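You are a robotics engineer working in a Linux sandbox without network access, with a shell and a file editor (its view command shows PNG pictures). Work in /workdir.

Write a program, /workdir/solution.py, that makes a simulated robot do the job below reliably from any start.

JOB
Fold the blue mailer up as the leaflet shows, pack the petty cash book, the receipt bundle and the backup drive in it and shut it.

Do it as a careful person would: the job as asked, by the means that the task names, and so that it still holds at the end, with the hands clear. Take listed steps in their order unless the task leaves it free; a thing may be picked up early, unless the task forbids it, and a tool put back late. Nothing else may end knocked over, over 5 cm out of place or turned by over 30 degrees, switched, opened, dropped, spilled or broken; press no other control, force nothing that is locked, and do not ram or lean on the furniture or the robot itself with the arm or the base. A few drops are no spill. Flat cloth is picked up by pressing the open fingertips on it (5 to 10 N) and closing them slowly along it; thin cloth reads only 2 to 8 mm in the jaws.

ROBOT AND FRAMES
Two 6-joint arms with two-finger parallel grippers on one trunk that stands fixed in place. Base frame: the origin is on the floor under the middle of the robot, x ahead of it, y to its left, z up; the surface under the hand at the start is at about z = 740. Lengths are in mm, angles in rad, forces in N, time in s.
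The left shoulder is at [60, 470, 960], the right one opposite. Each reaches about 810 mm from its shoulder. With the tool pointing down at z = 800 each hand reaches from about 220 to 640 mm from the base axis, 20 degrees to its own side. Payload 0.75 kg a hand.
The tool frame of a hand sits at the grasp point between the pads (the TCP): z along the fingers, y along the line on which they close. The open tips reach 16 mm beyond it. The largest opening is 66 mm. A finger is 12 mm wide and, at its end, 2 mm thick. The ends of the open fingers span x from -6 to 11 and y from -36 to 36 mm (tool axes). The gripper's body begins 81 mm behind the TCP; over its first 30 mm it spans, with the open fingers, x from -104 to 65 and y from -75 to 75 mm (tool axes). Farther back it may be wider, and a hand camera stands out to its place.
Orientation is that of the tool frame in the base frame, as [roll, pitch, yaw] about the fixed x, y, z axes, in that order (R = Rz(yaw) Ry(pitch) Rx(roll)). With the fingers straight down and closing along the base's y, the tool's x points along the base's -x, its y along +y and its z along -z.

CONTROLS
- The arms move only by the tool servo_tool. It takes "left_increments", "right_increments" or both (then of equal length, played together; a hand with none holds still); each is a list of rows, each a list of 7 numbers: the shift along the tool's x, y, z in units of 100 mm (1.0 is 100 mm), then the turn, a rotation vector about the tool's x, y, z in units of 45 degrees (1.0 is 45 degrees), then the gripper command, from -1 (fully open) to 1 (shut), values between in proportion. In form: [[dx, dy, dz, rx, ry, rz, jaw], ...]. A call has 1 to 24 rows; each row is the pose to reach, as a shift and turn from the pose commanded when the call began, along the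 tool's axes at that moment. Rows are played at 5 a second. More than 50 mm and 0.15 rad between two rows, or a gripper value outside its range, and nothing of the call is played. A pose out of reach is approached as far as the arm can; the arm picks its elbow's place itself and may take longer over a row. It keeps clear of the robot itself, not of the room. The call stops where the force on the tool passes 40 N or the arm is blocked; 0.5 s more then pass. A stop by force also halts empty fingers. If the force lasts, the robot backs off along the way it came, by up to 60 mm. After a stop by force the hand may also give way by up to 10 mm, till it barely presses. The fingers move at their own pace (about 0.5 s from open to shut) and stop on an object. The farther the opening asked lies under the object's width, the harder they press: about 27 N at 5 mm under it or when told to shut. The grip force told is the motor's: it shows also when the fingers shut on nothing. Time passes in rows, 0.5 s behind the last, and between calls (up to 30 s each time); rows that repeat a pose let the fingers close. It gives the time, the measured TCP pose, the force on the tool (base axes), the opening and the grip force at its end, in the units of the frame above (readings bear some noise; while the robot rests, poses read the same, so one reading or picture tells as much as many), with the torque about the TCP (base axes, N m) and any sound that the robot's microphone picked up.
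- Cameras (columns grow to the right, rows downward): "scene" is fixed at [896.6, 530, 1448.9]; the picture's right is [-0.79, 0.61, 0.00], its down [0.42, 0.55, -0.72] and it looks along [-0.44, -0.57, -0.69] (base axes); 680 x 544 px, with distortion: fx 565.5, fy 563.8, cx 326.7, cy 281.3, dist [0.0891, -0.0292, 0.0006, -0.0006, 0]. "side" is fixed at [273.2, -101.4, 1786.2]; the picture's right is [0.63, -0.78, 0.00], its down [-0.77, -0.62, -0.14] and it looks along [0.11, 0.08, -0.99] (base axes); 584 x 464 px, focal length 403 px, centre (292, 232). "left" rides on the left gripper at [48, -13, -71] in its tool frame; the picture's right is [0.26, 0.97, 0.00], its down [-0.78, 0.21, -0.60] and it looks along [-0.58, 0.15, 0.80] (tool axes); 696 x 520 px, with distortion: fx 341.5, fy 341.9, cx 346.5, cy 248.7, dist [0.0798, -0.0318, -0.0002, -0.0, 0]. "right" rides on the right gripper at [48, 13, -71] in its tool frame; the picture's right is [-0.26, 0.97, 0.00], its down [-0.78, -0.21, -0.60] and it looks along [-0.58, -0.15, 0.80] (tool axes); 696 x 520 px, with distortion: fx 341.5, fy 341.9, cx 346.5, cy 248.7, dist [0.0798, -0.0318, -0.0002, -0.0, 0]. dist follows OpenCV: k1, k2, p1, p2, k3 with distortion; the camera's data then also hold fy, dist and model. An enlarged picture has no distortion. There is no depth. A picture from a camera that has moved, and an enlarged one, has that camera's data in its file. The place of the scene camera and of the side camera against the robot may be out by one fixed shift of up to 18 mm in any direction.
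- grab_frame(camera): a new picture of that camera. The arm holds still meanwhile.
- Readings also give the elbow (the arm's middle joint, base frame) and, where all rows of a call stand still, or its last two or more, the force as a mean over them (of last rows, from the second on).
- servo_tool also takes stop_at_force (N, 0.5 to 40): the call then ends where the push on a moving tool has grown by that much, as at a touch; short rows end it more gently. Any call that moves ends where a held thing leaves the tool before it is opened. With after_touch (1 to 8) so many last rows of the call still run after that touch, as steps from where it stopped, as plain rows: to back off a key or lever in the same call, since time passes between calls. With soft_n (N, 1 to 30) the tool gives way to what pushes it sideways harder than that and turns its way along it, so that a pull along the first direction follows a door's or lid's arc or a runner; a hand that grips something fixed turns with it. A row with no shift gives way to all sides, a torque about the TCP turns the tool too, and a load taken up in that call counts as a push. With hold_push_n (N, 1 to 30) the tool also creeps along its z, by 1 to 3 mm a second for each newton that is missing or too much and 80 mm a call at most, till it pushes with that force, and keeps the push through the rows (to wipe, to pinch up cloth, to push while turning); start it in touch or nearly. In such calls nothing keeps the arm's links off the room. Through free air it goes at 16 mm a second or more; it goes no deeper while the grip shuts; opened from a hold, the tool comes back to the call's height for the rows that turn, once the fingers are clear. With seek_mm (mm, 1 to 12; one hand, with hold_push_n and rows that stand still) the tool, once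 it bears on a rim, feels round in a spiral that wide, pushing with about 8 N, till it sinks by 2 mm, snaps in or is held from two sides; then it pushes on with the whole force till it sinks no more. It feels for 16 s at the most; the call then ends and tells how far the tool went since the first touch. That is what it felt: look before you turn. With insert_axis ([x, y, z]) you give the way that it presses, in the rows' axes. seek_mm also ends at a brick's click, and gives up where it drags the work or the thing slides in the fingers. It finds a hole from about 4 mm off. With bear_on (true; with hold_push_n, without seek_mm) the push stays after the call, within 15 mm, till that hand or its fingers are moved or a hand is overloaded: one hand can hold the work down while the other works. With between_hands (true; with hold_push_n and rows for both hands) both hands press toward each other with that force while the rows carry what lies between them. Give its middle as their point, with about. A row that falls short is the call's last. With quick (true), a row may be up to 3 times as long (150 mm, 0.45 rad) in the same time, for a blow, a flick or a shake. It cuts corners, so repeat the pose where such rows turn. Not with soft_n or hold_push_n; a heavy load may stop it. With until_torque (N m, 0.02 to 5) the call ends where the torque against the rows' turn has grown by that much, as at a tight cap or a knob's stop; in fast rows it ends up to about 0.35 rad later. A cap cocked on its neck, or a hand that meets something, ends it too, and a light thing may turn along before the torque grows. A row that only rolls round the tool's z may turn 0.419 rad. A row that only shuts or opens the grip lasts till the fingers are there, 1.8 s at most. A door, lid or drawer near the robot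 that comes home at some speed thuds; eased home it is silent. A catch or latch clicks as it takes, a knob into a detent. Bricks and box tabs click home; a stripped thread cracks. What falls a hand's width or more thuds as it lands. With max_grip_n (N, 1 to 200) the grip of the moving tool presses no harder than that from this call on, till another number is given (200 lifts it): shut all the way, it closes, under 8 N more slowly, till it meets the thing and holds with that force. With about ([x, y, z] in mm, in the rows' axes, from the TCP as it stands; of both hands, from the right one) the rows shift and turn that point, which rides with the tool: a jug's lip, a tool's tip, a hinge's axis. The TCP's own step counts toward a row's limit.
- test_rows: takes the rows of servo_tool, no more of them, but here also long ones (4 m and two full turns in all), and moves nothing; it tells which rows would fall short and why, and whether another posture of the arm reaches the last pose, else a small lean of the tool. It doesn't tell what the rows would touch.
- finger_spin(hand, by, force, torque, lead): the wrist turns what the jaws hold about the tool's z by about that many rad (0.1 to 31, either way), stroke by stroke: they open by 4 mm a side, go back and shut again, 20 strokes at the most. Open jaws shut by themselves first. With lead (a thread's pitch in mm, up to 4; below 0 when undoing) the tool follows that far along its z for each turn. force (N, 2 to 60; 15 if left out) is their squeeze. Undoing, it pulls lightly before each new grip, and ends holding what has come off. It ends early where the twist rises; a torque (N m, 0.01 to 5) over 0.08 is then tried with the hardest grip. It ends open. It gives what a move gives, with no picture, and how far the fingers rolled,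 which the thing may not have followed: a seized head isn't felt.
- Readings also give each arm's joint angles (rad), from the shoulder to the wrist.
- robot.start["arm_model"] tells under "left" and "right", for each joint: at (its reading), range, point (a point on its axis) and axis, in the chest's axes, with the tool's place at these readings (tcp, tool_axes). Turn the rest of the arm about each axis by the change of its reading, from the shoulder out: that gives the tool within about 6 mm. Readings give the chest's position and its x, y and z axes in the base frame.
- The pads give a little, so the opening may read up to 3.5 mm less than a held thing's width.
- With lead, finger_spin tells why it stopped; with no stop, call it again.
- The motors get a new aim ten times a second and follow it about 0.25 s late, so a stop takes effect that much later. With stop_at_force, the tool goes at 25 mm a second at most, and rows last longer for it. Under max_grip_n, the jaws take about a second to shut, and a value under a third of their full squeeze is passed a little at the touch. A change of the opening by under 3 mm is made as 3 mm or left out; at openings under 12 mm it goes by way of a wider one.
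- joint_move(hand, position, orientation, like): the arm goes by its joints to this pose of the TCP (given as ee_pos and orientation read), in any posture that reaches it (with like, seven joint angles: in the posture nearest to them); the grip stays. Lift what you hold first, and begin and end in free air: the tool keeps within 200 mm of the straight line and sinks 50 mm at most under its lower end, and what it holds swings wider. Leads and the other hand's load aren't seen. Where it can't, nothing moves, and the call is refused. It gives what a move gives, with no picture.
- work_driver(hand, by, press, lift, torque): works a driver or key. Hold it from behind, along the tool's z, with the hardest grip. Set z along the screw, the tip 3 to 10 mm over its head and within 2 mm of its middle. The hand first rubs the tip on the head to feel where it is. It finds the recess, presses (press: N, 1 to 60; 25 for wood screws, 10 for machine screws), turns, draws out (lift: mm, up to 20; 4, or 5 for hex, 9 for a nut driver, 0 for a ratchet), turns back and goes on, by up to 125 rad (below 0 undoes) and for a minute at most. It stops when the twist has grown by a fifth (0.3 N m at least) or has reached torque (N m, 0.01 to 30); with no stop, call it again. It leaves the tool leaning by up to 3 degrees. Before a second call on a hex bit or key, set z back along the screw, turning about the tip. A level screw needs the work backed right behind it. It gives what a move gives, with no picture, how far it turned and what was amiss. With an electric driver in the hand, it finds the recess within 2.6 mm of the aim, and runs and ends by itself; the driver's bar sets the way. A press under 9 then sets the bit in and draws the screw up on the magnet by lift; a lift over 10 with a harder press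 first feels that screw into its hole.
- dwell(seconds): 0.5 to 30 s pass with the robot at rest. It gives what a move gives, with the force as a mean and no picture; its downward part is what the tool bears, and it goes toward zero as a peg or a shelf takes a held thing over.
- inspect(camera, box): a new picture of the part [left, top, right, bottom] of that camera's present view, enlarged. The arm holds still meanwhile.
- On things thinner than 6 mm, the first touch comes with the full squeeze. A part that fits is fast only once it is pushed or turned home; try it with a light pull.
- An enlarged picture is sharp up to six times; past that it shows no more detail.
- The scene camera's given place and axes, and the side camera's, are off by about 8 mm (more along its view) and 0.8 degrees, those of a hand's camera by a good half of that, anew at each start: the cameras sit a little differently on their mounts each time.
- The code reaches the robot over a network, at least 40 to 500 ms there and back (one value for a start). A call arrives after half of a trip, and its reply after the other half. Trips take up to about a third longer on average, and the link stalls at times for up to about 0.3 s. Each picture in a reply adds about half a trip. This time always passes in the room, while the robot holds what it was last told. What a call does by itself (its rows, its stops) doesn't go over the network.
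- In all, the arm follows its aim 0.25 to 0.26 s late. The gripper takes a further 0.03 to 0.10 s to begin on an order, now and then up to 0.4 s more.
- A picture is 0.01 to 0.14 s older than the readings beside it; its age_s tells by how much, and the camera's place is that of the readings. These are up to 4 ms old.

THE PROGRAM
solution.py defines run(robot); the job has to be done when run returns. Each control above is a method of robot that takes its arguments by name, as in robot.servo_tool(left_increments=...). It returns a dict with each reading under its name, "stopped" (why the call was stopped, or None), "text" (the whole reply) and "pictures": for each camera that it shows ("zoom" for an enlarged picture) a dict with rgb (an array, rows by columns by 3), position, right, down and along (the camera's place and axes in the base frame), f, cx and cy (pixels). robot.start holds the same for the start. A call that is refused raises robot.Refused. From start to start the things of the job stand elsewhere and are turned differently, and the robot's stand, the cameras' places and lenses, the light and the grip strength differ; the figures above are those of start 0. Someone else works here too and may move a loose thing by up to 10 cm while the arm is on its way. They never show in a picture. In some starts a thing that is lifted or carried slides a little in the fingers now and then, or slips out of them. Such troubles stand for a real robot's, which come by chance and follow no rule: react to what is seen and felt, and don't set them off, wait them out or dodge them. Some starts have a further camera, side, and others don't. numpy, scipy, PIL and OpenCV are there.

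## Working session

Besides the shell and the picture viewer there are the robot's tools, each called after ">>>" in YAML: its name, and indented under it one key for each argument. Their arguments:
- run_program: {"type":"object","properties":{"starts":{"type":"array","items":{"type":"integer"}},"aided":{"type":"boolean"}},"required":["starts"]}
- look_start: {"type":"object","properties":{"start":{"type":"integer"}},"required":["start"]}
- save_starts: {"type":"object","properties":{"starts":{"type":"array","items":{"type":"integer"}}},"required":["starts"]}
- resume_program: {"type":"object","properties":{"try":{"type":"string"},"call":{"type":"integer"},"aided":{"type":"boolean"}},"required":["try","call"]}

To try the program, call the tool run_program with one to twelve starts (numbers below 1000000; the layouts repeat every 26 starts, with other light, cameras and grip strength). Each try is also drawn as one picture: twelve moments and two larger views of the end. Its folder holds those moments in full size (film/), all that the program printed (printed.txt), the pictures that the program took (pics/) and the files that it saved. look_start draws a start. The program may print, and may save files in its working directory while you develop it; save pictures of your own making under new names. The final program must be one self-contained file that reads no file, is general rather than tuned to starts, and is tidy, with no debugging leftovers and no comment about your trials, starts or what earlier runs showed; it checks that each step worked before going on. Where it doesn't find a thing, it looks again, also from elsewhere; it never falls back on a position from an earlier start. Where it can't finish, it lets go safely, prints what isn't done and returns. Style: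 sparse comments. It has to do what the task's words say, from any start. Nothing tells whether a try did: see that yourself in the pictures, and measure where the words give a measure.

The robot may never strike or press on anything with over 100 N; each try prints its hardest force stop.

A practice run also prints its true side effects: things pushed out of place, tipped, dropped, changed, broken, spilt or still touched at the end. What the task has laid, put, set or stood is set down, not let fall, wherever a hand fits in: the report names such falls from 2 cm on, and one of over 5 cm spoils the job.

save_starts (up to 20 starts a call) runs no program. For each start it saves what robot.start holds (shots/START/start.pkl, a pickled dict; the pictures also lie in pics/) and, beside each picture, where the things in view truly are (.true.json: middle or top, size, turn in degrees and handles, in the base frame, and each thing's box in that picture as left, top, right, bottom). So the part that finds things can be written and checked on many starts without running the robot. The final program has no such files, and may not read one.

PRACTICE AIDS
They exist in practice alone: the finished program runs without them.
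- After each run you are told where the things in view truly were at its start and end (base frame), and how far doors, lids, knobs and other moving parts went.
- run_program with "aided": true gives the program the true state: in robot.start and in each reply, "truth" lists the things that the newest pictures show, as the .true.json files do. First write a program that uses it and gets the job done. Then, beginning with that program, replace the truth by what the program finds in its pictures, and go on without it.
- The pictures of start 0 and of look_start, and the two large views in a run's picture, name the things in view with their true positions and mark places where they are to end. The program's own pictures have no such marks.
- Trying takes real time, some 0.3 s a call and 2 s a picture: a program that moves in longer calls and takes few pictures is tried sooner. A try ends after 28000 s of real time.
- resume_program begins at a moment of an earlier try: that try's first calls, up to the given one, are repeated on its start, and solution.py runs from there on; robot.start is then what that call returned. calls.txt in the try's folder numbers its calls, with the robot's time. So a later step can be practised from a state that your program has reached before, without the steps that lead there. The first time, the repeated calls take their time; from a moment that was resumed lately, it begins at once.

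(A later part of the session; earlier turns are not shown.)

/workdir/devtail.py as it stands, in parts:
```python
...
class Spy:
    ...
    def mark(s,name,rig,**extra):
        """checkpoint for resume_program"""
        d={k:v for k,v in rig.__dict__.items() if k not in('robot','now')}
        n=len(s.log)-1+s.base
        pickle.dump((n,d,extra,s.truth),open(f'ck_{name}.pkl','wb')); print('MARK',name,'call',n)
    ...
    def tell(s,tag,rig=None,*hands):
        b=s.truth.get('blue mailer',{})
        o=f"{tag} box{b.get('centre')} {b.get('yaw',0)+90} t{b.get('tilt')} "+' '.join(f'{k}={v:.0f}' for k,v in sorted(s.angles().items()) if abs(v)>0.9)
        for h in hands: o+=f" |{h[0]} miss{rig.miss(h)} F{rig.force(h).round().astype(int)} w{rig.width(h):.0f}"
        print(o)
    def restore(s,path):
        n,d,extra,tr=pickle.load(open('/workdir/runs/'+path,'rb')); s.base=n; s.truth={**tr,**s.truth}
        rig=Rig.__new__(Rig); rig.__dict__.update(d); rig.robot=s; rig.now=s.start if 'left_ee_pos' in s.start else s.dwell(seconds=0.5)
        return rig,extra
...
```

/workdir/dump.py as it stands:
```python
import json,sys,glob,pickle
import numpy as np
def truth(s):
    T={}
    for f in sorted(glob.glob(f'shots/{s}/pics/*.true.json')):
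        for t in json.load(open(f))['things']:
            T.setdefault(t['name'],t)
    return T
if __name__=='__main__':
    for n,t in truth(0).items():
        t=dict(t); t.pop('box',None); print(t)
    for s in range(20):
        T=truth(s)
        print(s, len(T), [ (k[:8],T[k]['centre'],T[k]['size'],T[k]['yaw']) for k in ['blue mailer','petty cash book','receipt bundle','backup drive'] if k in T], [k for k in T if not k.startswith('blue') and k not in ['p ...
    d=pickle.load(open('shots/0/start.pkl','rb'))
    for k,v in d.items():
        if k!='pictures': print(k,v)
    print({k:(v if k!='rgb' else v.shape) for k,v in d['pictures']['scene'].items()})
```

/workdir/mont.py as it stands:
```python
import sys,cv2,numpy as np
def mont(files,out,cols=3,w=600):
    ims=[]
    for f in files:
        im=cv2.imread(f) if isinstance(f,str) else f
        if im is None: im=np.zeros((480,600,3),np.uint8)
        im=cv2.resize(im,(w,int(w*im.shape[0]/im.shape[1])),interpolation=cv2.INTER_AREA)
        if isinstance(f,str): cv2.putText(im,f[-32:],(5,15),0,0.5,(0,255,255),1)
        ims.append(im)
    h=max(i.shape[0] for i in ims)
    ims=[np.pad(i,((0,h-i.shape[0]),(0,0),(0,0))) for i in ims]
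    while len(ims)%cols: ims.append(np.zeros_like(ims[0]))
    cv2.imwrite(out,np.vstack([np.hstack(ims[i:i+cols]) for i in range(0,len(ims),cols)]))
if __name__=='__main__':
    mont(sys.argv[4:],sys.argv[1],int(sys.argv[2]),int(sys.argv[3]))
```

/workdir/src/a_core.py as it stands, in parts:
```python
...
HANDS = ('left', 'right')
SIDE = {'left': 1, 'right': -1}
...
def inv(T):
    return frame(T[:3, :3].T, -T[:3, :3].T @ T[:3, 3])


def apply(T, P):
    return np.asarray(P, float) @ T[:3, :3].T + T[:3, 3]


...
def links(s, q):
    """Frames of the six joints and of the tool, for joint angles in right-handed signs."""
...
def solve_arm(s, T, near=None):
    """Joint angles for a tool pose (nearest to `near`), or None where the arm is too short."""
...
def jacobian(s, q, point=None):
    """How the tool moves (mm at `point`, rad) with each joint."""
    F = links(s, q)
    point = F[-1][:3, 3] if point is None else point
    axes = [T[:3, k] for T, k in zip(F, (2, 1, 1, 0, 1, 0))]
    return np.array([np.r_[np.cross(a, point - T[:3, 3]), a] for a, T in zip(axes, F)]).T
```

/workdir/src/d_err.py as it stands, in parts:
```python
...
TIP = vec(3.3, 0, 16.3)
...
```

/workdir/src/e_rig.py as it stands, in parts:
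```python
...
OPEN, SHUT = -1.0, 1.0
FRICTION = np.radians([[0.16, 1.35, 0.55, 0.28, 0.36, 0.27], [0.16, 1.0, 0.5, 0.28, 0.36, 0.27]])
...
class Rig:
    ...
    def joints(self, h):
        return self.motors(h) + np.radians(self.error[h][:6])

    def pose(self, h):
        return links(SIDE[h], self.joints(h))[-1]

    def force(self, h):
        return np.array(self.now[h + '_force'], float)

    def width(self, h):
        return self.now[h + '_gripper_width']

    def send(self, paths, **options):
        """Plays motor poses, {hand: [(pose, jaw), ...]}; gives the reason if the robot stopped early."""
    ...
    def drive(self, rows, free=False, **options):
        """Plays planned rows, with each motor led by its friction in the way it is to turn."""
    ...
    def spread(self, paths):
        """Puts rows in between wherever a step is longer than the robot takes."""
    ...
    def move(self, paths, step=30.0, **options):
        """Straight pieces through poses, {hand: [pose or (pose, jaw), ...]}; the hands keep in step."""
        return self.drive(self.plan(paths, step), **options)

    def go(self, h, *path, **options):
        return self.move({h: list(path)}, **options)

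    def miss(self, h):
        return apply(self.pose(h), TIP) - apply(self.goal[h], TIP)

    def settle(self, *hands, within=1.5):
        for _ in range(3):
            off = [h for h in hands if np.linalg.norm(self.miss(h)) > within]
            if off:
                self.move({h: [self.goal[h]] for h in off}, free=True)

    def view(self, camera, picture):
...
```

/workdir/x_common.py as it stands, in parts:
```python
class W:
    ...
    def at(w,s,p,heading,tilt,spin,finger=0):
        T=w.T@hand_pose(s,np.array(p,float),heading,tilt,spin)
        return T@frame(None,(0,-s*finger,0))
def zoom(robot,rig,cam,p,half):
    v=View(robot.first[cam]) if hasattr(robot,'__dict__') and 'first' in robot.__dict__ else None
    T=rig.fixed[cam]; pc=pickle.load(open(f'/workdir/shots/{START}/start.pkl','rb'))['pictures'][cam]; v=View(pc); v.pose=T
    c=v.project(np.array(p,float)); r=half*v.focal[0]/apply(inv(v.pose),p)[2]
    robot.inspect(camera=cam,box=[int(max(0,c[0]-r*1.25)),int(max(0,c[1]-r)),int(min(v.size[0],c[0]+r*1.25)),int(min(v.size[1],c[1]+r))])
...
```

```bash
cd /workdir; cat src/d_err.py src/e_rig.py
```

```text
# ---------------------------------------------------------------- the arms' shape and errors

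MOUNT = {1: frame(rot(np.radians([-31.17, -23.97, 72.43])), (48.21, -12.69, -70.83)),
         -1: frame(rot(np.radians([-25.70, -33.37, 100.79])), (48.21, 12.69, -70.83))}
TIP = vec(3.3, 0, 16.3)


def block(xs, ys, zs):
    return np.array([(x, y, z) for x in xs for y in ys for z in zs], float)


FINGER = np.vstack([block((-2, 8.5), (0, 2), (16.3,)), block((-18.5, 16), (2.5, 20), (-20,)),
                    block((-28, 27), (3.5, 22), (-44,)), block((-22, 22), (3.5, 22), (-75,))])
BODY = [block((-22, 28), (-75, 75), (-97, -76)), block((-104, -55), (-23, 23), (-135, -88)),
        block((-55, -20), (-15, 15), (-130, -98)), block((42, 65), (-23, 23), (-92, -70)),
        block((-30, 30), (-30, 30), (-140, -97))]
LIMBS = [(1, block((-25, 75), (-30, 30), (0, 325))), (2, block((-25, 205), (-28, 28), (-25, 25))),
         (3, block((0, 120), (-35, 35), (-25, 25))), (4, block((-20, 70), (-32, 32), (-22, 58)))]


def arm_hulls(s, q, width):
    """Convex pieces that cover an arm: the two fingers, the gripper's body, the links."""
    F = links(s, q)
    fingers = [(FINGER + Y * width / 2) * vec(1, k, 1) for k in (1, -1)]
    return [apply(F[-1], P) for P in fingers + BODY] + [apply(F[i], P) for i, P in LIMBS]


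def hide(view, hulls, margin):
    mask = np.zeros(view.hidden.shape, np.uint8)
    for P in hulls:
        P = np.linspace(P[:, None], P[None], 7).reshape(-1, 3)
        P = P[apply(inv(view.pose), P)[:, 2] > 8]
        if len(P) > 2:
            cv2.fillConvexPoly(mask, cv2.convexHull(view.project(P).astype(np.int32)), 1)
    view.hidden = cv2.dilate(mask, np.ones((2 * margin + 1,) * 2, np.uint8)).astype(np.float32)


def camera_pose(s, q, error):
    """True pose of a hand's camera; `error` holds six joint offsets (degrees) and the mount's nudge."""
    return links(s, q + np.radians(error[:6]))[-1] @ MOUNT[s] @ nudge(error[6:])


def colour_masks(rgb):
    red, blue = rgb[..., 0], rgb[..., 2]
    return (blue > 1.3 * red + 6) & (blue > 65) & (rgb[..., 1] > red), (blue < 1.2 * red) & (red > 80)


def search_blank(views):
    """Rough x, y and yaw of the flat blank, by laying its shape over what the pictures show of the table."""
    cell = 4.0
    xs, ys = np.arange(-150, 950, cell), np.arange(-700, 700, cell)
    grid = np.stack([*np.meshgrid(xs, ys, indexing='ij'), np.full((len(xs), len(ys)), TABLE + CARD)], -1)
    votes = np.zeros(grid.shape[:2], np.float32)
    for view in views:
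        px = view.project(grid)
        blue, bare = colour_masks(sample(view.rgb, px))
        votes += (blue * 1.0 - bare) * view.shows(px) * (sample(view.hidden, px) < 0.5) * (grid[..., 0] > 195)
    span = np.arange(-88, 89) * cell
    local = np.stack(np.meshgrid(span, span, indexing='ij'), -1).reshape(-1, 2)
    shape = on_blank(local).reshape(len(span), -1).astype(np.float32)
    best = (-np.inf,)
    for yaw in range(-90, 91, 2):
        turned = cv2.warpAffine(shape, cv2.getRotationMatrix2D((88, 88), yaw, 1), shape.shape)
        score = cv2.matchTemplate(votes, turned, cv2.TM_CCORR)
        i, j = np.unravel_index(score.argmax(), score.shape)
        best = max(best, (score[i, j] / shape.sum(), xs[i + 88], ys[j + 88], yaw))
    return vec(*best[1:]) if best[0] > 0.3 else None


def sight_blank(view, pose, rough):
    """The camera's pose in the blank's frame with the square root of its information, or None."""
    if rough:
        blue, bare = (cv2.GaussianBlur(m * (1 - view.hidden), (0, 0), 3) for m in colour_masks(view.rgb))
        within, beyond = apply(pose, RIM - 6 * RIM_NORMALS), apply(pose, RIM + 6 * RIM_NORMALS)

        def match(T):
            a, b = view.project(within, T), view.project(beyond, T)
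            return np.sum(sample(blue, a) * sample(bare, b) * view.shows(a) * view.shows(b))
        swings = np.arange(-rough, rough + 0.1)
        view.pose = max((view.pose @ nudge(vec(0, 0, 0, a, b, c)) for a in swings for b in swings for c in swings[::2]),
                        key=match)
    for reach in (14, 10, 6, 3, 3):
        index, found, normals = rim_edges(view, pose, reach)
        if len(index) < 50:
            return None
        P, start = apply(pose, RIM[index] + Z * CARD / 2), view.pose
        fit = least_squares(lambda x: np.r_[np.sum((view.project(P, start @ nudge(x)) - found) * normals, 1), 0.02 * x],
                            np.zeros(6), loss='cauchy', f_scale=max(0.5, reach / 5))
        view.pose = start @ nudge(fit.x)
    if np.percentile(np.abs(fit.fun[:-6]), 75) > 0.7:
        return None
    spread = np.linalg.inv(fit.jac.T @ fit.jac) * 0.8 ** 2 + np.diag(vec(0.6, 0.6, 0.6, 0.12, 0.12, 0.12) ** 2)
    return inv(pose) @ view.pose, np.linalg.cholesky(np.linalg.inv(spread)).T


def adjust(sightings, place):
    """Fits the blank's place and both arms' errors to the hand cameras' sightings of the blank."""
    usual = np.tile(vec(1, 1, 1, 2.5, 2.5, 2.5, 5, 5, 5, 0.5, 0.5, 0.5), 2)

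    def misfits(x):
        out = []
        for s, q, seen, weight in sightings:
            D = inv(on_table(*x[:3]) @ seen) @ camera_pose(s, q, x[3:15] if s == 1 else x[15:])
            out.append(weight @ np.r_[D[:3, 3], np.degrees(rotvec(D[:3, :3]))])
        return np.r_[np.ravel(out), x[3:] / usual, (x[:3] - place) / 30]
    x = least_squares(misfits, np.r_[place, np.zeros(24)], loss='soft_l1', f_scale=2.0).x
    return x[:3], {'left': x[3:15], 'right': x[15:]}, np.linalg.norm(misfits(x)[:-27].reshape(-1, 6), axis=1)


# ---------------------------------------------------------------- moving

OPEN, SHUT = -1.0, 1.0
FRICTION = np.radians([[0.16, 1.35, 0.55, 0.28, 0.36, 0.27], [0.16, 1.0, 0.5, 0.28, 0.36, 0.27]])


def jaw_for(width):
    return float(np.clip(1 - width / 33, -1, 1))


class Rig:
    """The two arms. Poses are true tool poses; joint offsets and friction are made up for on the way to the motors."""

    def __init__(self, robot):
        self.robot = robot
        self.now = robot.start
        self.error = {h: np.zeros(12) for h in HANDS}
        self.fixed = {c: View(p).pose for c, p in robot.start['pictures'].items() if c in ('scene', 'side')}
        self.friction = {h: FRICTION.copy() for h in HANDS}
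        self.jaw = {h: OPEN for h in HANDS}
        self.aim, self.goal, self.lead = {}, {}, {}
        for h in HANDS:
            self.sync(h)

    def sync(self, h):
        self.aim[h], self.goal[h], self.lead[h] = self.reading(h), self.pose(h), np.zeros(6)

    def reading(self, h):
        return frame(Rotation.from_euler('xyz', self.now[h + '_orientation']).as_matrix(), self.now[h + '_ee_pos'])

    def motors(self, h, T=None):
        q = np.delete(self.now[h + '_joint angles'], 2) * joint_signs(SIDE[h])
        exact = solve_arm(SIDE[h], self.reading(h) if T is None else T, q)
        return exact if exact is not None and np.abs(exact - q).max() < 0.02 else q

    def joints(self, h):
        return self.motors(h) + np.radians(self.error[h][:6])

    def pose(self, h):
        return links(SIDE[h], self.joints(h))[-1]

    def force(self, h):
        return np.array(self.now[h + '_force'], float)

    def width(self, h):
        return self.now[h + '_gripper_width']

    def send(self, paths, **options):
        """Plays motor poses, {hand: [(pose, jaw), ...]}; gives the reason if the robot stopped early."""
        n = max(map(len, paths.values()))
        for i in range(0, n, 24):
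            rows = {}
            for h, path in paths.items():
                steps = [(inv(self.aim[h]) @ T, jaw) for T, jaw in path[i:i + 24]]
                rows[h + '_increments'] = [[*(D[:3, 3] / 100).tolist(), *(rotvec(D[:3, :3]) / (np.pi / 4)).tolist(), jaw]
                                           for D, jaw in steps]
                self.aim[h], self.jaw[h] = path[i:i + 24][-1]
            self.now = self.robot.servo_tool(**rows, **options)
            short = [h for h in paths if h + ' hand out of reach' in self.now['text']]
            for h in HANDS if self.now['stopped'] else short:
                self.sync(h)
            if self.now['stopped'] or short:
                return self.now['stopped'] or self.now['text'].split('out of reach')[1].split('\n')[0]
        return None

    def plan(self, paths, step):
        """Joint angles and jaw values, row by row, along straight pieces through the given poses."""
        state = {h: (self.goal[h], self.jaw[h], self.joints(h)) for h in paths}
        rows = {h: [] for h in paths}
        for i in range(max(map(len, paths.values()))):
            ends, count = {}, 1
            for h, path in paths.items():
                point = path[min(i, len(path) - 1)]
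                ends[h] = point if isinstance(point, tuple) else (point, state[h][1])
                D = inv(state[h][0]) @ ends[h][0]
                count = max(count, np.linalg.norm(apply(D, TIP) - TIP) / step,
                            np.linalg.norm(rotvec(D[:3, :3])) / min(0.1, step / 120))
            count = int(np.ceil(count))
            for h, (T, jaw) in ends.items():
                A, before, q = state[h]
                for t in np.arange(1, count + 1) / count:
                    q = solve_arm(SIDE[h], blend(A, T, t), q)
                    if q is None or not in_range(q - np.radians(self.error[h][:6]), 0.015):
                        raise Failed(f'the {h} arm cannot reach {np.round(blend(A, T, t)[:3, 3])} {q}')
                    rows[h].append((q, float(before + t * (jaw - before))))
                state[h] = (T, jaw, q)
        return rows

    def drive(self, rows, free=False, **options):
        """Plays planned rows, with each motor led by its friction in the way it is to turn."""
        paths = {}
        for h, path in rows.items():
            at, lead, paths[h] = self.joints(h), self.lead[h], []
            for q, jaw in path:
                lead = np.clip(lead + 8 * (q - at), -self.friction[h][1], self.friction[h][0])
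                paths[h].append((links(SIDE[h], q + lead - np.radians(self.error[h][:6]))[-1], jaw))
                last, at = q - at, q
            self.lead[h], self.goal[h] = lead, links(SIDE[h], at)[-1]
            path.append((at, last))
        stopped = self.send(self.spread(paths), **options)
        if free and not stopped:
            for h, path in rows.items():
                at, last = path[-1]
                lag = np.clip(at - self.joints(h), -0.008, 0.008) * (np.abs(last) > 0.004)
                self.friction[h] += 0.3 * np.array([lag * (last > 0), -lag * (last < 0)])
                self.friction[h] = np.clip(self.friction[h], 0.3 * FRICTION, 1.8 * FRICTION)
        return stopped

    def spread(self, paths):
        """Puts rows in between wherever a step is longer than the robot takes."""
        out, before = {h: [] for h in paths}, dict(self.aim)
        for row in zip(*paths.values()):
            steps = [inv(before[h]) @ T for h, (T, _) in zip(paths, row)]
            n = 1 + int(max(max(np.linalg.norm(D[:3, 3]) / 49, np.linalg.norm(rotvec(D[:3, :3])) / 0.145) for D in steps))
            for h, (T, jaw) in zip(paths, row):
                out[h] += [(blend(before[h], T, (i + 1) / n), jaw) for i in range(n)]
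                before[h] = T
        return out

    def move(self, paths, step=30.0, **options):
        """Straight pieces through poses, {hand: [pose or (pose, jaw), ...]}; the hands keep in step."""
        return self.drive(self.plan(paths, step), **options)

    def go(self, h, *path, **options):
        return self.move({h: list(path)}, **options)

    def miss(self, h):
        return apply(self.pose(h), TIP) - apply(self.goal[h], TIP)

    def settle(self, *hands, within=1.5):
        for _ in range(3):
            off = [h for h in hands if np.linalg.norm(self.miss(h)) > within]
            if off:
                self.move({h: [self.goal[h]] for h in off}, free=True)

    def view(self, camera, picture):
        view = View(picture)
        if camera in HANDS:
            view.motors = self.motors(camera, view.pose @ inv(MOUNT[SIDE[camera]]))
            view.pose = camera_pose(SIDE[camera], view.motors, self.error[camera])
        else:
            view.pose = self.fixed[camera]
        hulls = []
        for h in HANDS:
            hulls += arm_hulls(SIDE[h], self.joints(h), self.width(h))[:2 if h == camera else None]
        hide(view, hulls, 6 if camera in HANDS else 2)
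        return view

    def look(self, camera):
        return self.view(camera, self.robot.grab_frame(camera=camera)['pictures'][camera])
```

```bash
cd /workdir; cat src/g_cal.py devtail.py x_common.py mk.sh dev.py; ls e*.py
```

```text
# ---------------------------------------------------------------- getting to know the arms

def hand_pose(s, point, heading, tilt, spin):
    """Tool pose with the fingertips' middle at `point`; given for the left hand, mirrored for the right (s = -1)."""
    R = attitude(s * heading, tilt, s * spin)
    return frame(R, vec(1, s, 1) * point - R @ TIP)


def rest_pose(s):
    return hand_pose(s, (340, 390, 980), -90, 10, -60)


# fingertip place (y from the blank's middle), heading, tilt, spin
SURVEY = [((330, 230, 960), -90, 10, -50), ((300, 130, 930), -90, 0, -10), ((290, 40, 860), -70, 25, 10),
          ((330, -30, 850), -90, 35, 55), ((400, 40, 900), -90, 30, -60), ((470, 60, 900), -80, 20, -150),
          ((480, 190, 880), -130, 15, -170), ((400, 260, 840), -90, 15, -110), ((300, 270, 830), -90, 35, -70),
          ((310, 200, 850), 0, 15, -20)]


def calibrate(rig):
    """Looks at the flat blank from many postures to learn the arms' and cameras' errors; gives the blank's place."""
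    views = [rig.view(c, p) for c, p in rig.robot.start['pictures'].items()]
    rig.move({h: [rest_pose(SIDE[h])] for h in HANDS}, free=True)
    place = search_blank(views + [rig.look(c) for c in rig.fixed])
    if place is None:
        raise Failed('the blank was not found')
    sightings = []
    for h in HANDS:
        s = SIDE[h]
        for i, (point, *angles) in enumerate(SURVEY):
            try:
                rig.go(h, hand_pose(s, point + Y * s * np.clip(place[1], -60, 60), *angles), free=True)
            except Failed as e:
                print(e)
                continue
            view = rig.look(h)
            seen = sight_blank(view, on_table(*place), 8 if i < 3 else 2)
            if seen:
                sightings.append((s, view.motors, *seen))
                place, rig.error, misfit = adjust(sightings, place)
            print(h, i, bool(seen), rig.miss(h), misfit[-1].round(1))
        rig.go(h, rest_pose(s), free=True)
    print(place, rig.error, misfit, np.degrees(rig.friction['left']).round(2).tolist(), np.degrees(rig.friction['right']).round(2).tolist())
    for c in rig.fixed:
        view = rig.look(c)
        if sight_blank(view, on_table(*place), 3):
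            rig.fixed[c] = view.pose
    return place


import pickle
class Spy:
    def __init__(s,robot):
        s.r=robot; s.start=robot.start; s.Refused=robot.Refused; s.log=[]; s.truth={}; s.tag=''
        s.note('start',{},robot.start)
    def note(s,name,k,r):
        for t in r.get('truth') or []: s.truth[t['name'].replace('blue mailer ','')]=t
        d={a:b for a,b in r.items() if a!='pictures'}
        P={c:{a:(b if a!='rgb' else cv2.imencode('.png',np.ascontiguousarray(b))[1]) for a,b in p.items()} for c,p in r.get('pictures',{}).items()}
        s.log.append((name,k,d,P,s.tag))
    def __getattr__(s,name):
        def f(**k):
            r=getattr(s.r,name)(**k); s.note(name,k,r); return r
        return f
    def mark(s,name,rig,**extra):
        """checkpoint for resume_program"""
        d={k:v for k,v in rig.__dict__.items() if k not in('robot','now')}
        n=len(s.log)-1+s.base
        pickle.dump((n,d,extra,s.truth),open(f'ck_{name}.pkl','wb')); print('MARK',name,'call',n)
    base=0
    NAMES={'front wall':'front','back wall':'back','lid':'lid','tuck flap':'tuck',**{f'{a} {b}':c+a[0].upper() for a in('left','right') for b,c in(('back ear','earB'),('front ear','earF'),('lid wing','wing'),('outer wall','outer'),('wall top','top'),('inner wall','inner'))}}
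    def angles(s):
        return {s.NAMES[t['name'][12:]]:t['now'] for t in s.log[-1][2].get('truth',[]) if 'now' in t}
    def tell(s,tag,rig=None,*hands):
        b=s.truth.get('blue mailer',{})
        o=f"{tag} box{b.get('centre')} {b.get('yaw',0)+90} t{b.get('tilt')} "+' '.join(f'{k}={v:.0f}' for k,v in sorted(s.angles().items()) if abs(v)>0.9)
        for h in hands: o+=f" |{h[0]} miss{rig.miss(h)} F{rig.force(h).round().astype(int)} w{rig.width(h):.0f}"
        print(o)
    def restore(s,path):
        n,d,extra,tr=pickle.load(open('/workdir/runs/'+path,'rb')); s.base=n; s.truth={**tr,**s.truth}
        rig=Rig.__new__(Rig); rig.__dict__.update(d); rig.robot=s; rig.now=s.start if 'left_ee_pos' in s.start else s.dwell(seconds=0.5)
        return rig,extra
    def save(s): pickle.dump(s.log,open('log.pkl','wb'))
np.set_printoptions(suppress=True,linewidth=200,precision=1)
def run(robot):
    spy=Spy(robot)
    try: experiment(spy)
    except Exception:
        import traceback; print(traceback.format_exc()[-900:])
    finally: spy.save()
class W:
    def __init__(s,place): s.T=frame(turn(Z,place[2]),(place[0],place[1],TABLE))
    def at(w,s,p,heading,tilt,spin,finger=0):
        T=w.T@hand_pose(s,np.array(p,float),heading,tilt,spin)
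        return T@frame(None,(0,-s*finger,0))
def zoom(robot,rig,cam,p,half):
    v=View(robot.first[cam]) if hasattr(robot,'__dict__') and 'first' in robot.__dict__ else None
    T=rig.fixed[cam]; pc=pickle.load(open(f'/workdir/shots/{START}/start.pkl','rb'))['pictures'][cam]; v=View(pc); v.pose=T
    c=v.project(np.array(p,float)); r=half*v.focal[0]/apply(inv(v.pose),p)[2]
    robot.inspect(camera=cam,box=[int(max(0,c[0]-r*1.25)),int(max(0,c[1]-r)),int(min(v.size[0],c[0]+r*1.25)),int(min(v.size[1],c[1]+r))])
def rep(rig,h,tag):
    q=rig.motors(h); qc=solve_arm(SIDE[h],rig.aim[h],q); J=jacobian(SIDE[h],q)
    tau=J.T@np.r_[rig.force(h)/1000,rig.now[h+'_moment']]
    print(tag,'tip',apply(rig.pose(h),TIP),'dq',np.degrees(q-qc)[:5].round(2).tolist(),'tau',tau[:5].round(1).tolist(),'F',rig.force(h).round().astype(int))
#!/bin/bash
cat src/[a-y]_*.py "$@" devtail.py > solution.py; python3 -m py_compile solution.py
import glob,json,pickle,os,sys
import numpy as np
for f in sorted(glob.glob('/workdir/src/[a-y]_*.py')): exec(compile(open(f).read(),f,'exec'))
np.set_printoptions(suppress=True,linewidth=200,precision=2)
from mont import mont
POSES={int(k):v for k,v in json.load(open('/workdir/poses.json')).items()}
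def pic(f):
    c=json.load(open(f.replace('.png','.json'))); c['rgb']=cv2.imread(f)[...,::-1]; return c
def rundir(n): return glob.glob(f'/workdir/runs/{int(n):03d}_*')[0] if str(n).isdigit() else glob.glob(f'/workdir/runs/*{n}')[0]
def bgr(v): return np.ascontiguousarray(v.rgb[...,::-1].astype(np.uint8))
def drawbox(im,v,pose,ang,sc=1,col=(0,255,255)):
    F=panel_frames(pose,ang)
    for n,p in PANELS.items():
        o=p[3]; o=np.vstack([np.linspace(a,b,6) for a,b in zip(o,np.roll(o,-1,0))])
        P=apply(F[n],np.c_[o,np.full(len(o),0)])
        if (apply(inv(v.pose),P)[:,2]<10).any(): continue
        px=(v.project(P)+0.5)*sc-0.5
        cv2.polylines(im,[(px*8).astype(np.int32)],True,col,1,cv2.LINE_AA,3)
    return im
def fitcam(v,pose,reaches=(30,20,12,6,3,3)):
    for r in reaches:
        i,f,n=rim_edges(v,pose,r)
        if len(i)<15: return None
        P=apply(pose,RIM[i]+Z*CARD/2); T0=v.pose
        s=least_squares(lambda x:np.r_[np.sum((v.project(P,T0@nudge(x))-f)*n,1),x[:3]*0.02,x[3:]*0.05],np.zeros(6),loss='cauchy',f_scale=max(0.5,r/5))
        v.pose=T0@nudge(s.x)
    return i,s.fun[:-6],s
def loadlog(n):
    L=pickle.load(open(rundir(n)+'/log.pkl','rb'))
    for l in L:
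        for p in l[3].values(): p['rgb']=cv2.imdecode(p['rgb'],1)
    return L
def readq(r,h):
    q=np.delete(r[h+'_joint angles'],2)*joint_signs(SIDE[h])
    T=frame(Rotation.from_euler('xyz',r[h+'_orientation']).as_matrix(),r[h+'_ee_pos'])
    e=solve_arm(SIDE[h],T,q)
    return (e if e is not None and np.abs(e-q).max()<0.02 else q),T
e1.py
e2.py
e3.py
e4.py
e5.py
e6.py
```

```bash
cd /workdir; cat e5.py e6.py; ls start0/pics pics runs/009_start15 runs/009_start15/*/; cat runs/009_start15/printed.txt | tail -30; python3 dump.py 0 2>/dev/null | head -60; cat poses.json
```

```text
def experiment(robot):
    rig=Rig(robot)
    place=calibrate(rig)
    robot.mark('cal',rig,place=place)
START=15
def experiment(robot):
    rig,x=robot.restore('007_start15/ck_cal.pkl'); w=W(x['place'])
    L,R='left','right'
    for h in HANDS: rig.friction[h]=FRICTION*0
    P=lambda z,y=330: hand_pose(1,vec(450,y,740+z),-90,20,0)
    rig.go(L,(P(50),SHUT)); rig.go(L,P(0),step=5); rep(rig,L,'0')
    for z in (-2,-4,-5,-6,-7,-8,-9,-10,-12,-14,-16):
        rig.go(L,P(z)); rep(rig,L,z)
    rig.now=robot.dwell(seconds=5); rep(rig,L,'dwell')
    for z in (-12,-8,-4,0,4,8,12):
        rig.go(L,P(z)); rep(rig,L,z)
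    rig.go(L,P(25)); rig.go(L,P(0),step=5); rep(rig,L,'0')
    ax=(rig.aim[L][:3,:3].T@-Z).tolist()
    rig.go(L,*[P(0)]*6,hold_push_n=4,insert_axis=ax); rep(rig,L,'hp'); print([l for l in rig.now['text'].split('\n') if not l.startswith(('left_','right_','chest'))])
    rig.go(L,P(0,300),step=3,hold_push_n=4,insert_axis=ax); rep(rig,L,'hp'); print([l for l in rig.now['text'].split('\n') if not l.startswith(('left_','right_','chest'))])
    rig.go(L,P(0,300)); rep(rig,L,'after')
    rig.go(L,P(40,300),step=5); rep(rig,L,'up')
    rig.go(L,P(20,300),step=5); rep(rig,L,'down')
pics:

runs/009_start15:
calls.txt
film
film.png
log.pkl
pics
printed.txt
solution.py

runs/009_start15/film/:
00_85s.png
01_92s.png
02_92s.png
03_97s.png
04_97s.png
05_108s.png
06_108s.png
07_114s.png
08_114s.png
09_121s.png
10_121s.png
11_126s.png

runs/009_start15/pics/:
061_side.json
061_side.png

start0/pics:
000_left.json
000_left.png
000_right.json
000_right.png
000_scene.json
000_scene.png
000_side.json
000_side.png
0 tip [448.6 326.3 743.1] dq [-0.3, -0.43, 0.16, -0.55, 0.41] tau [-0.4, 0.1, 1.7, 0.2, 1.1] F [-5  1  2]
-2 tip [448.6 326.4 741.8] dq [-0.29, -0.55, 0.19, -0.5, 0.47] tau [-0.1, -0.6, 2.5, 0.4, 1.7] F [-8  3  6]
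-4 tip [448.8 326.4 741.9] dq [-0.23, -0.81, 0.17, -0.48, 0.76] tau [0.2, -2.9, 1.3, 0.2, 1.7] F [-7  3 12]
-5 tip [448.9 326.4 741.8] dq [-0.22, -0.93, 0.16, -0.39, 0.87] tau [0.2, -2.8, 1.7, 0.3, 1.9] F [-9  4 12]
-6 tip [448.9 326.4 741.8] dq [-0.22, -1.08, 0.17, -0.3, 0.99] tau [0.5, -3.7, 1.7, 0.4, 2.1] F [-10   5  15]
-7 tip [448.9 326.4 741.7] dq [-0.22, -1.22, 0.19, -0.21, 1.09] tau [0.4, -4.1, 2.2, 0.4, 2.6] F [-12   5  17]
-8 tip [449.  326.4 741.7] dq [-0.22, -1.35, 0.18, -0.11, 1.22] tau [1.1, -5.0, 2.3, 0.6, 2.7] F [-13   7  20]
-9 tip [449.  326.4 741.6] dq [-0.17, -1.48, 0.21, -0.21, 1.34] tau [1.0, -5.6, 2.2, 0.5, 2.9] F [-14   8  22]
-10 tip [449.1 326.5 741.6] dq [-0.15, -1.62, 0.2, -0.11, 1.47] tau [0.8, -6.0, 2.7, 0.6, 3.4] F [-16   8  24]
-12 tip [449.1 326.4 741.5] dq [-0.11, -1.94, 0.34, -0.19, 1.57] tau [1.3, -7.4, 2.0, 0.5, 3.4] F [-15   9  28]
-14 tip [449.2 326.4 741.6] dq [-0.03, -2.22, 0.38, -0.26, 1.85] tau [1.0, -7.8, 3.4, 0.6, 4.3] F [-20  10  31]
-16 tip [449.  324.5 743.3] dq [0.0, 0.0, 0.0, 0.0, 0.0] tau [0.0, -0.2, -0.1, -0.1, 0.1] F [0 0 0]
dwell tip [449.1 325.4 743.1] dq [0.06, 0.02, -0.03, 0.2, 0.01] tau [0.1, -0.4, 0.2, 0.0, 0.3] F [-1  1  2]
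-12 tip [450.9 326.9 741.7] dq [-0.0, -1.91, 0.24, -0.37, 1.36] tau [-1.0, -7.7, 0.3, -0.6, 3.2] F [-11   2  26]
-8 tip [450.9 327.1 741.7] dq [0.0, -1.3, 0.15, -0.63, 0.94] tau [-0.9, -6.6, 0.4, -0.5, 2.7] F [-10   1  22]
-4 tip [450.8 327.1 741.7] dq [-0.06, -0.74, 0.12, -0.84, 0.4] tau [-1.4, -5.8, -0.8, -0.8, 1.7] F [-6 -2 17]
0 tip [450.7 327.  741.8] dq [-0.12, -0.17, 0.05, -0.97, -0.01] tau [-1.6, -3.4, -2.3, -1.0, 0.2] F [ 1 -5  7]
4 tip [450.4 327.3 741.9] dq [-0.23, 0.34, 0.05, -0.87, -0.56] tau [-1.1, -1.8, -3.0, -1.0, -0.9] F [ 6 -5  1]
8 tip [449.  329.6 742.2] dq [-0.1, 0.79, 0.06, -0.38, -0.66] tau [0.1, -0.6, -2.2, -0.4, -1.1] F [ 5 -2 -2]
12 tip [446.5 330.8 742.4] dq [-0.05, 1.35, -0.05, 0.01, -0.34] tau [-0.1, 0.7, -0.4, -0.0, -0.6] F [ 2 -1 -3]
0 tip [451.5 330.8 742.9] dq [0.08, -0.44, 0.01, 0.26, 0.02] tau [-0.4, -0.0, 1.3, 0.2, 0.9] F [-4  0  2]
hp tip [452.1 331.2 742.2] dq [0.16, -0.33, 0.03, 0.03, -0.21] tau [0.1, -2.1, 1.4, 0.2, 1.4] F [-7  2  9]
['time: 118.5', "left joints allow a turn about the tool's z of: [2.793, -3.316]", 'stops so far: 1, the hardest at 43 N']
hp tip [449.8 303.1 743.2] dq [0.3, -0.7, 0.46, 0.42, 0.02] tau [-0.1, 0.3, 2.2, 0.4, 1.3] F [-6  2  3]
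['time: 121.4', "left joints allow a turn about the tool's z of: [2.793, -3.142]", 'stops so far: 1, the hardest at 43 N']
after tip [450.  302.6 742.9] dq [0.24, -0.62, 0.38, 0.41, 0.0] tau [-0.1, -0.1, 1.5, 0.3, 1.0] F [-4  2  3]
up tip [445.5 303.  766.3] dq [0.13, 1.73, 0.22, 0.08, -0.6] tau [-0.1, 1.1, -0.4, -0.1, -0.6] F [ 2 -1 -4]
down tip [452.6 301.5 765.5] dq [0.16, -0.85, 0.12, 0.38, -0.09] tau [0.3, -1.0, -0.3, 0.0, 0.2] F [0 1 3]
{'name': 'blue mailer', 'centre': [327.0, 29.0, 741.0], 'size': [216.0, 133.0, 3.0], 'yaw': -94.0, 'tilt': 0, 'foot_top_z': [740.0, 743.0]}
{'name': 'petty cash book', 'centre': [589.0, -198.0, 748.0], 'size': [56.0, 112.0, 15.0], 'yaw': 42.0, 'tilt': 0, 'foot_top_z': [740.0, 755.0]}
{'name': 'blue mailer inside', 'top': [331.0, 28.0, 743.0], 'size': [172.0, 106.0], 'yaw': -94.0}
{'name': 'receipt bundle', 'centre': [451.0, -220.0, 748.0], 'size': [56.0, 115.0, 15.0], 'yaw': 59.0, 'tilt': 0, 'foot_top_z': [740.0, 755.0]}
{'name': 'backup drive', 'centre': [578.0, 288.0, 748.0], 'size': [54.0, 100.0, 15.0], 'yaw': -13.0, 'tilt': 0, 'foot_top_z': [740.0, 755.0]}
{'name': 'blue mailer left back ear', 'centre': [437.0, 156.0, 741.0], 'handles': [[435.0, 180.0, 741.0]], 'moves': 'turns', 'axis': [1.0, -0.08, 0.0], 'pivot': [437.0, 126.0, 741.0], 'now': 0.0, 'shut_open': [90.0, 0.0]}
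{'name': 'blue mailer left outer wall', 'centre': [338.0, 171.0, 741.0], 'moves': 'turns', 'axis': [1.0, -0.08, 0.0], 'pivot': [335.0, 137.0, 741.0], 'now': 0.0, 'shut_open': [90.0, 0.0]}
{'name': 'blue mailer left wall top', 'centre': [341.0, 209.0, 741.0], 'moves': 'turns', 'axis': [1.0, -0.08, 0.0], 'pivot': [341.0, 206.0, 741.0], 'now': 0.0, 'shut_open': [90.0, 0.0]}
{'name': 'blue mailer left inner wall', 'centre': [344.0, 246.0, 741.0], 'handles': [[346.0, 272.0, 741.0]], 'moves': 'turns', 'axis': [1.0, -0.08, 0.0], 'pivot': [341.0, 212.0, 741.0], 'now': 0.0, 'shut_open': [90.0, 0.0]}
{'name': 'blue mailer back wall', 'centre': [428.0, 21.0, 741.0], 'moves': 'turns', 'axis': [-0.08, -1.0, 0.0], 'pivot': [394.0, 24.0, 741.0], 'now': -0.0, 'shut_open': [90.0, 0.0]}
{'name': 'blue mailer left lid wing', 'centre': [537.0, 136.0, 741.0], 'handles': [[553.0, 161.0, 741.0]], 'moves': 'turns', 'axis': [1.0, -0.08, 0.0], 'pivot': [533.0, 111.0, 741.0], 'now': 0.0, 'shut_open': [90.0, 0.0]}
{'name': 'blue mailer left front ear', 'centre': [238.0, 171.0, 741.0], 'handles': [[244.0, 195.0, 741.0]], 'moves': 'turns', 'axis': [1.0, -0.08, 0.0], 'pivot': [234.0, 141.0, 741.0], 'now': -0.0, 'shut_open': [90.0, 0.0]}
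{'name': 'blue mailer lid', 'centre': [527.0, 14.0, 741.0], 'moves': 'turns', 'axis': [-0.08, -1.0, 0.0], 'pivot': [462.0, 19.0, 741.0], 'now': 0.0, 'shut_open': [90.0, 0.0]}
{'name': 'blue mailer front wall', 'centre': [227.0, 36.0, 741.0], 'moves': 'turns', 'axis': [0.08, 1.0, 0.0], 'pivot': [261.0, 34.0, 741.0], 'now': 0.0, 'shut_open': [90.0, 0.0]}
{'name': 'blue mailer right front ear', 'centre': [218.0, -98.0, 741.0], 'handles': [[220.0, -123.0, 741.0]], 'moves': 'turns', 'axis': [-1.0, 0.08, 0.0], 'pivot': [218.0, -68.0, 741.0], 'now': -0.0, 'shut_open': [90.0, 0.0]}
{'name': 'blue mailer right outer wall', 'centre': [317.0, -114.0, 741.0], 'moves': 'turns', 'axis': [-1.0, 0.08, 0.0], 'pivot': [319.0, -79.0, 741.0], 'now': 0.0, 'shut_open': [90.0, 0.0]}
0 16 [('blue mai', [327.0, 29.0, 741.0], [216.0, 133.0, 3.0], -94.0), ('petty ca', [589.0, -198.0, 748.0], [56.0, 112.0, 15.0], 42.0), ('receipt ', [451.0, -220.0, 748.0], [56.0, 115.0, 15.0], 59.0), ('backup d', [578.0, 288.0, 748.0], [54.0, 100.0, 15.0], -13.0)] []
1 16 [('blue mai', [332.0, 81.0, 741.0], [216.0, 133.0, 3.0], -71.0), ('petty ca', [609.0, -90.0, 748.0], [56.0, 112.0, 15.0], -149.0), ('receipt ', [510.0, -216.0, 748.0], [56.0, 115.0, 15.0], -92.0), ('backup d', [709.0, 302.0, 748.0], [54.0, 100.0, 15.0], -137.0)] []
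2 16 [('blue mai', [264.0, 54.0, 741.0], [216.0, 133.0, 3.0], -69.0), ('petty ca', [600.0, -235.0, 748.0], [56.0, 112.0, 15.0], 26.0), ('receipt ', [402.0, -329.0, 748.0], [56.0, 115.0, 15.0], -112.0), ('backup d', [633.0, 212.0, 748.0], [54.0, 100.0, 15.0], -52.0)] []
3 16 [('blue mai', [312.0, -55.0, 741.0], [216.0, 133.0, 3.0], -57.0), ('petty ca', [624.0, -259.0, 748.0], [56.0, 112.0, 15.0], 1.0), ('receipt ', [436.0, -342.0, 748.0], [56.0, 115.0, 15.0], -82.0), ('backup d', [634.0, 209.0, 748.0], [54.0, 100.0, 15.0], 163.0)] []
4 16 [('blue mai', [277.0, 47.0, 741.0], [216.0, 133.0, 3.0], -112.0), ('petty ca', [635.0, -228.0, 748.0], [56.0, 112.0, 15.0], -174.0), ('receipt ', [464.0, -291.0, 748.0], [56.0, 115.0, 15.0], -89.0), ('backup d', [544.0, 246.0, 748.0], [54.0, 100.0, 15.0], -127.0)] []
5 16 [('blue mai', [324.0, 103.0, 741.0], [216.0, 133.0, 3.0], -85.0), ('petty ca', [609.0, -144.0, 748.0], [56.0, 112.0, 15.0], 82.0), ('receipt ', [428.0, -277.0, 748.0], [56.0, 115.0, 15.0], -16.0), ('backup d', [646.0, 255.0, 748.0], [54.0, 100.0, 15.0], 68.0)] []
6 16 [('blue mai', [260.0, 49.0, 741.0], [216.0, 133.0, 3.0], -99.0), ('petty ca', [575.0, -208.0, 748.0], [56.0, 112.0, 15.0], 80.0), ('receipt ', [449.0, -346.0, 748.0], [56.0, 115.0, 15.0], -154.0), ('backup d', [613.0, 220.0, 748.0], [54.0, 100.0, 15.0], 71.0)] []
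7 16 [('blue mai', [286.0, 46.0, 741.0], [216.0, 133.0, 3.0], -86.0), ('petty ca', [627.0, -167.0, 748.0], [56.0, 112.0, 15.0], -37.0), ('receipt ', [384.0, -266.0, 748.0], [56.0, 115.0, 15.0], 75.0), ('backup d', [598.0, 283.0, 748.0], [54.0, 100.0, 15.0], -152.0)] []
8 16 [('blue mai', [299.0, -71.0, 741.0], [216.0, 133.0, 3.0], -59.0), ('petty ca', [626.0, -284.0, 748.0], [56.0, 112.0, 15.0], 74.0), ('receipt ', [483.0, -341.0, 748.0], [56.0, 115.0, 15.0], -127.0), ('backup d', [607.0, 218.0, 748.0], [54.0, 100.0, 15.0], 24.0)] []
9 16 [('blue mai', [287.0, -29.0, 741.0], [216.0, 133.0, 3.0], -75.0), ('petty ca', [623.0, -263.0, 748.0], [56.0, 112.0, 15.0], -165.0), ('receipt ', [477.0, -342.0, 748.0], [56.0, 115.0, 15.0], -107.0), ('backup d', [671.0, 248.0, 748.0], [54.0, 100.0, 15.0], 170.0)] []
10 16 [('blue mai', [286.0, -62.0, 741.0], [216.0, 133.0, 3.0], -112.0), ('petty ca', [646.0, -300.0, 748.0], [56.0, 112.0, 15.0], -179.0), ('receipt ', [391.0, -398.0, 748.0], [56.0, 115.0, 15.0], 134.0), ('backup d', [626.0, 164.0, 748.0], [54.0, 100.0, 15.0], 51.0)] []
11 16 [('blue mai', [298.0, -14.0, 741.0], [216.0, 133.0, 3.0], -79.0), ('petty ca', [631.0, -244.0, 748.0], [56.0, 112.0, 15.0], -77.0), ('receipt ', [498.0, -290.0, 748.0], [56.0, 115.0, 15.0], 160.0), ('backup d', [634.0, 226.0, 748.0], [54.0, 100.0, 15.0], -5.0)] []
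12 16 [('blue mai', [281.0, 16.0, 741.0], [216.0, 133.0, 3.0], -103.0), ('petty ca', [638.0, -227.0, 748.0], [56.0, 112.0, 15.0], -79.0), ('receipt ', [415.0, -321.0, 748.0], [56.0, 115.0, 15.0], -132.0), ('backup d', [665.0, 239.0, 748.0], [54.0, 100.0, 15.0], -63.0)] []
13 16 [('blue mai', [284.0, -116.0, 741.0], [216.0, 133.0, 3.0], -62.0), ('petty ca', [547.0, -309.0, 748.0], [56.0, 112.0, 15.0], 100.0), ('receipt ', [431.0, -443.0, 748.0], [56.0, 115.0, 15.0], -170.0), ('backup d', [618.0, 174.0, 748.0], [54.0, 100.0, 15.0], 160.0)] []
14 16 [('blue mai', [278.0, -8.0, 741.0], [216.0, 133.0, 3.0], -72.0), ('petty ca', [569.0, -243.0, 748.0], [56.0, 112.0, 15.0], 73.0), ('receipt ', [438.0, -347.0, 748.0], [56.0, 115.0, 15.0], -8.0), ('backup d', [656.0, 234.0, 748.0], [54.0, 100.0, 15.0], -32.0)] []
15 16 [('blue mai', [335.0, 11.0, 741.0], [216.0, 133.0, 3.0], -92.0), ('petty ca', [694.0, -173.0, 748.0], [56.0, 112.0, 15.0], 175.0), ('receipt ', [517.0, -294.0, 748.0], [56.0, 115.0, 15.0], -155.0), ('backup d', [722.0, 280.0, 748.0], [54.0, 100.0, 15.0], -37.0)] []
16 16 [('blue mai', [310.0, -78.0, 741.0], [216.0, 133.0, 3.0], -74.0), ('petty ca', [659.0, -300.0, 748.0], [56.0, 112.0, 15.0], 110.0), ('receipt ', [484.0, -442.0, 748.0], [56.0, 115.0, 15.0], -7.0), ('backup d', [675.0, 164.0, 748.0], [54.0, 100.0, 15.0], 21.0)] []
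17 16 [('blue mai', [295.0, 22.0, 741.0], [216.0, 133.0, 3.0], -63.0), ('petty ca', [562.0, -191.0, 748.0], [56.0, 112.0, 15.0], 52.0), ('receipt ', [398.0, -339.0, 748.0], [56.0, 115.0, 15.0], -172.0), ('backup d', [611.0, 273.0, 748.0], [54.0, 100.0, 15.0], 147.0)] []
18 16 [('blue mai', [313.0, 89.0, 741.0], [216.0, 133.0, 3.0], -81.0), ('petty ca', [623.0, -174.0, 748.0], [56.0, 112.0, 15.0], 85.0), ('receipt ', [483.0, -248.0, 748.0], [56.0, 115.0, 15.0], -100.0), ('backup d', [651.0, 291.0, 748.0], [54.0, 100.0, 15.0], 111.0)] []
19 16 [('blue mai', [315.0, 145.0, 741.0], [216.0, 133.0, 3.0], -77.0), ('petty ca', [580.0, -102.0, 748.0], [56.0, 112.0, 15.0], 166.0), ('receipt ', [429.0, -249.0, 748.0], [56.0, 115.0, 15.0], 112.0), ('backup d', [629.0, 355.0, 748.0], [54.0, 100.0, 15.0], -125.0)] []
stopped None
text time: 0.0
left_ee_pos: [391.6, 146.4, 977.9]
left_orientation: [3.132, -0.011, 3.14]
left_force: [0.3, -0.7, -0.1]
left_moment: [-0.03, 0.0, 0.02]
left_gripper_width: 66.0
left_finger_force: 0.1
left_joint angles: [0.773, 0.386, 0.0, 1.311, 0.002, 1.457, 0.77]
left_elbow: [181.0, 353.1, 1215.0]
right_ee_pos: [266.8, -113.7, 1073.2]
right_orientation: [-3.131, -0.005, 3.142]
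right_force: [-0.2, -0.9, 0.2]
right_moment: [-0.03, 0.02, -0.01]
right_gripper_width: 66.0
right_finger_force: 0.0
right_joint angles: [1.045, 0.192, 0.0, 1.279, 0.0, 1.682, 1.044]
right_elbow: [117.9, -369.9, 1243.2]
chest position: [0.0, -0.1, 960.0]
chest axes: [[1.0, -0.0004, 0.0], [0.0004, 1.0, 0.0], [0.0, 0.0, 1.0]]
time 0.0
left_ee_pos [391.6, 146.4, 977.9]
left_orientation [3.132, -0.011, 3.14]
left_force [0.3, -0.7, -0.1]
{"0": [327.3422593485551, 28.904762465758523, -4.302558792700271], "1": [331.9242966998412, 81.28987095999787, 19.47015080846659], "2": [263.83753013517116, 54.07030717572184, 21.220471625490077], "3": [311.6216163105558, -55.397008385136225, 32.56570790095928], "4": [276.6575042122382, 47.21721891359208, -21.99329959180672], "5": [323.52252969299894, 103.55404481141841, 5.2629482573355455], "6": [260.0815144587646, 48.89597837037594, -9.396331102021907], "7": [286.2578438267079, 46.17695384175595, 3.8298745477333793], "8": [298.8542531784046, -70.65943279996553, 30.634974018779282], "9": [287.04800769350624, -29.046392661505227, 15.24268892635383], "10": [285.8339022712079, -62.272716720508186, -21.926737715555834], "11": [298.4850605524627, -13.654893880474315, 10.761770491863466], "12": [280.62811442152065, 15.702492086849938, -13.210000358685136], "13": [284.1504033647975, -116.0388480082687, 28.418451082671577], "14": [278.0707196944553, -8.225986295941372, 17.821296825501843], "15": [335.48571564570284, 10.71652206787342, -2.1338252339782597], "16": [309.6308379915208, -77.94812058184245, 15.575311208549298], "17": [295.26719753989954, 21.942666732411343, 27.46966037932952], "18": [312.6157808309205, 88.7364008903245, 8.865074334528384], "19": [315.39605852514217, 145.0946077203503, 13.01360796499969]}
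```

View /workdir/start0/pics/000_scene.png

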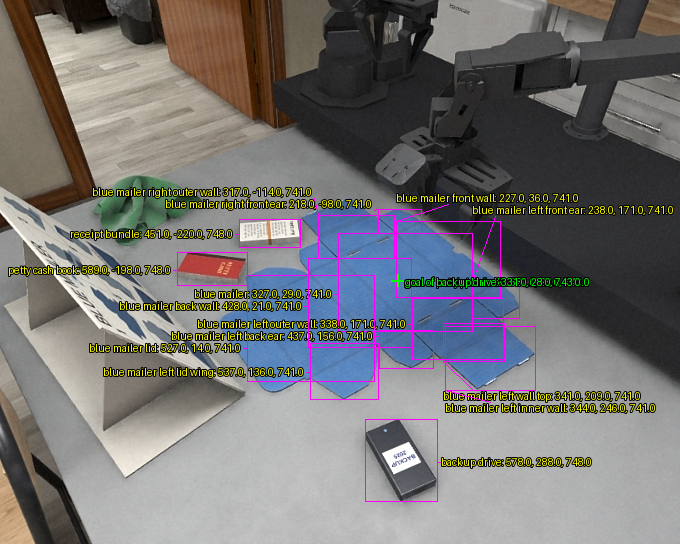

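```bash
cd /workdir; python3 - <<'E'
import re
s=open('src/e_rig.py').read()
a=s.index("    def settle("); b=s.index("    def view(")
s=s[:a]+'''    def settle(self, *hands, within=1.0, tries=4):
        """Creeps up on the goal joint by joint: a joint that fell short gets that much more lead."""
        for _ in range(tries):
            paths = {}
            for h in hands:
                if np.linalg.norm(self.miss(h)) > within:
                    s, q = SIDE[h], self.joints(h)
                    goal = solve_arm(s, self.goal[h], q)
                    lag, lead = goal - q, self.lead[h]
                    far = np.abs(lag) * np.linalg.norm(jacobian(s, q)[:3], axis=0) > 0.4 * within
                    turned = 0.7 * np.where(lag > 0, self.friction[h][0], -self.friction[h][1])
                    lead = np.where(far, np.where((lag * lead > 0) & (np.abs(lead) > 0.9 * np.abs(turned)), lead + lag, turned), lead)
                    self.lead[h] = np.clip(lead, -0.05, 0.05)
                    paths[h] = [(links(s, goal + self.lead[h] - np.radians(self.error[h][:6]))[-1], self.jaw[h])]
            if not paths or self.send(self.spread(paths)):
                break

'''+s[b:]
a=s.index("        stopped = self.send(self.spread(paths), **options)"); b=s.index("    def spread(")
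s=s[:a]+"        return self.send(self.spread(paths), **options)\n\n"+s[b:]
s=s.replace("def drive(self, rows, free=False, **options)","def drive(self, rows, **options)").replace("                last, at = q - at, q\n","                at = q\n").replace("            path.append((at, last))\n","")
open('src/e_rig.py','w').write(s)
s=open('src/g_cal.py').read().replace(", free=True","")
open('src/g_cal.py','w').write(s)
E
cat >> x_common.py <<'E'
def txt(rig): print('   ',[l for l in rig.now['text'].split('\n') if not l.startswith(('left_','right_','chest','left joints','right joints','time'))])
def tipof(rig,h,f=0): return apply(rig.pose(h),TIP+Y*f*(rig.width(h)/2+1))
def down_axis(rig,h): return (rig.aim[h][:3,:3].T@-Z).tolist()
E
cat > e7.py <<'E'
START=15
def experiment(robot):
    rig,x=robot.restore('007_start15/ck_cal.pkl'); w=W(x['place'])
    L,R='left','right'
    for h in HANDS: rig.friction[h]=FRICTION.copy()
    zoom(robot,rig,'side',(335,150,740),110)
    H=lambda z: w.at(-1,(0,0,z),-90,20,0)
    P=lambda v,z,t=10: w.at(1,(0,v,z),-90,t,0,-33)
    rig.move({R:[(H(80),0.0),H(12)],L:[P(262,80),P(262,12)]})
    print(rig.miss(L),rig.miss(R))
    for i in range(4):
        rig.settle(L,R,within=0.7,tries=1); print(rig.miss(L),rig.miss(R))
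    robot.tell('pre',rig,R)
    rig.go(R,*[H(12)]*8,hold_push_n=8,insert_axis=down_axis(rig,R),bear_on=True); txt(rig); robot.tell('hold',rig,R); print(tipof(rig,R))
    robot.mark('held',rig,place=x['place'])
    for z in (4,1,-1,-2):
        rig.go(L,P(262,z),step=2); print(z,apply(inv(w.T),tipof(rig,L,1)),rig.force(L),rig.force(R))
    rig.go(L,*[(P(262,-2),SHUT)]*1,max_grip_n=5); robot.tell('shut',rig,L,R); txt(rig)
    for z in (0,2,4,8,16,30,45,60):
        rig.go(L,P(262-z*z/280,z),step=0.7 if z<5 else 3); robot.tell(f'z{z} {apply(inv(w.T),tipof(rig,L,1))}',rig,L)
    robot.grab_frame(camera='left');zoom(robot,rig,'scene',(335,200,770),110)
E
./mk.sh x_common.py e7.py
```

```text
(no output)
```

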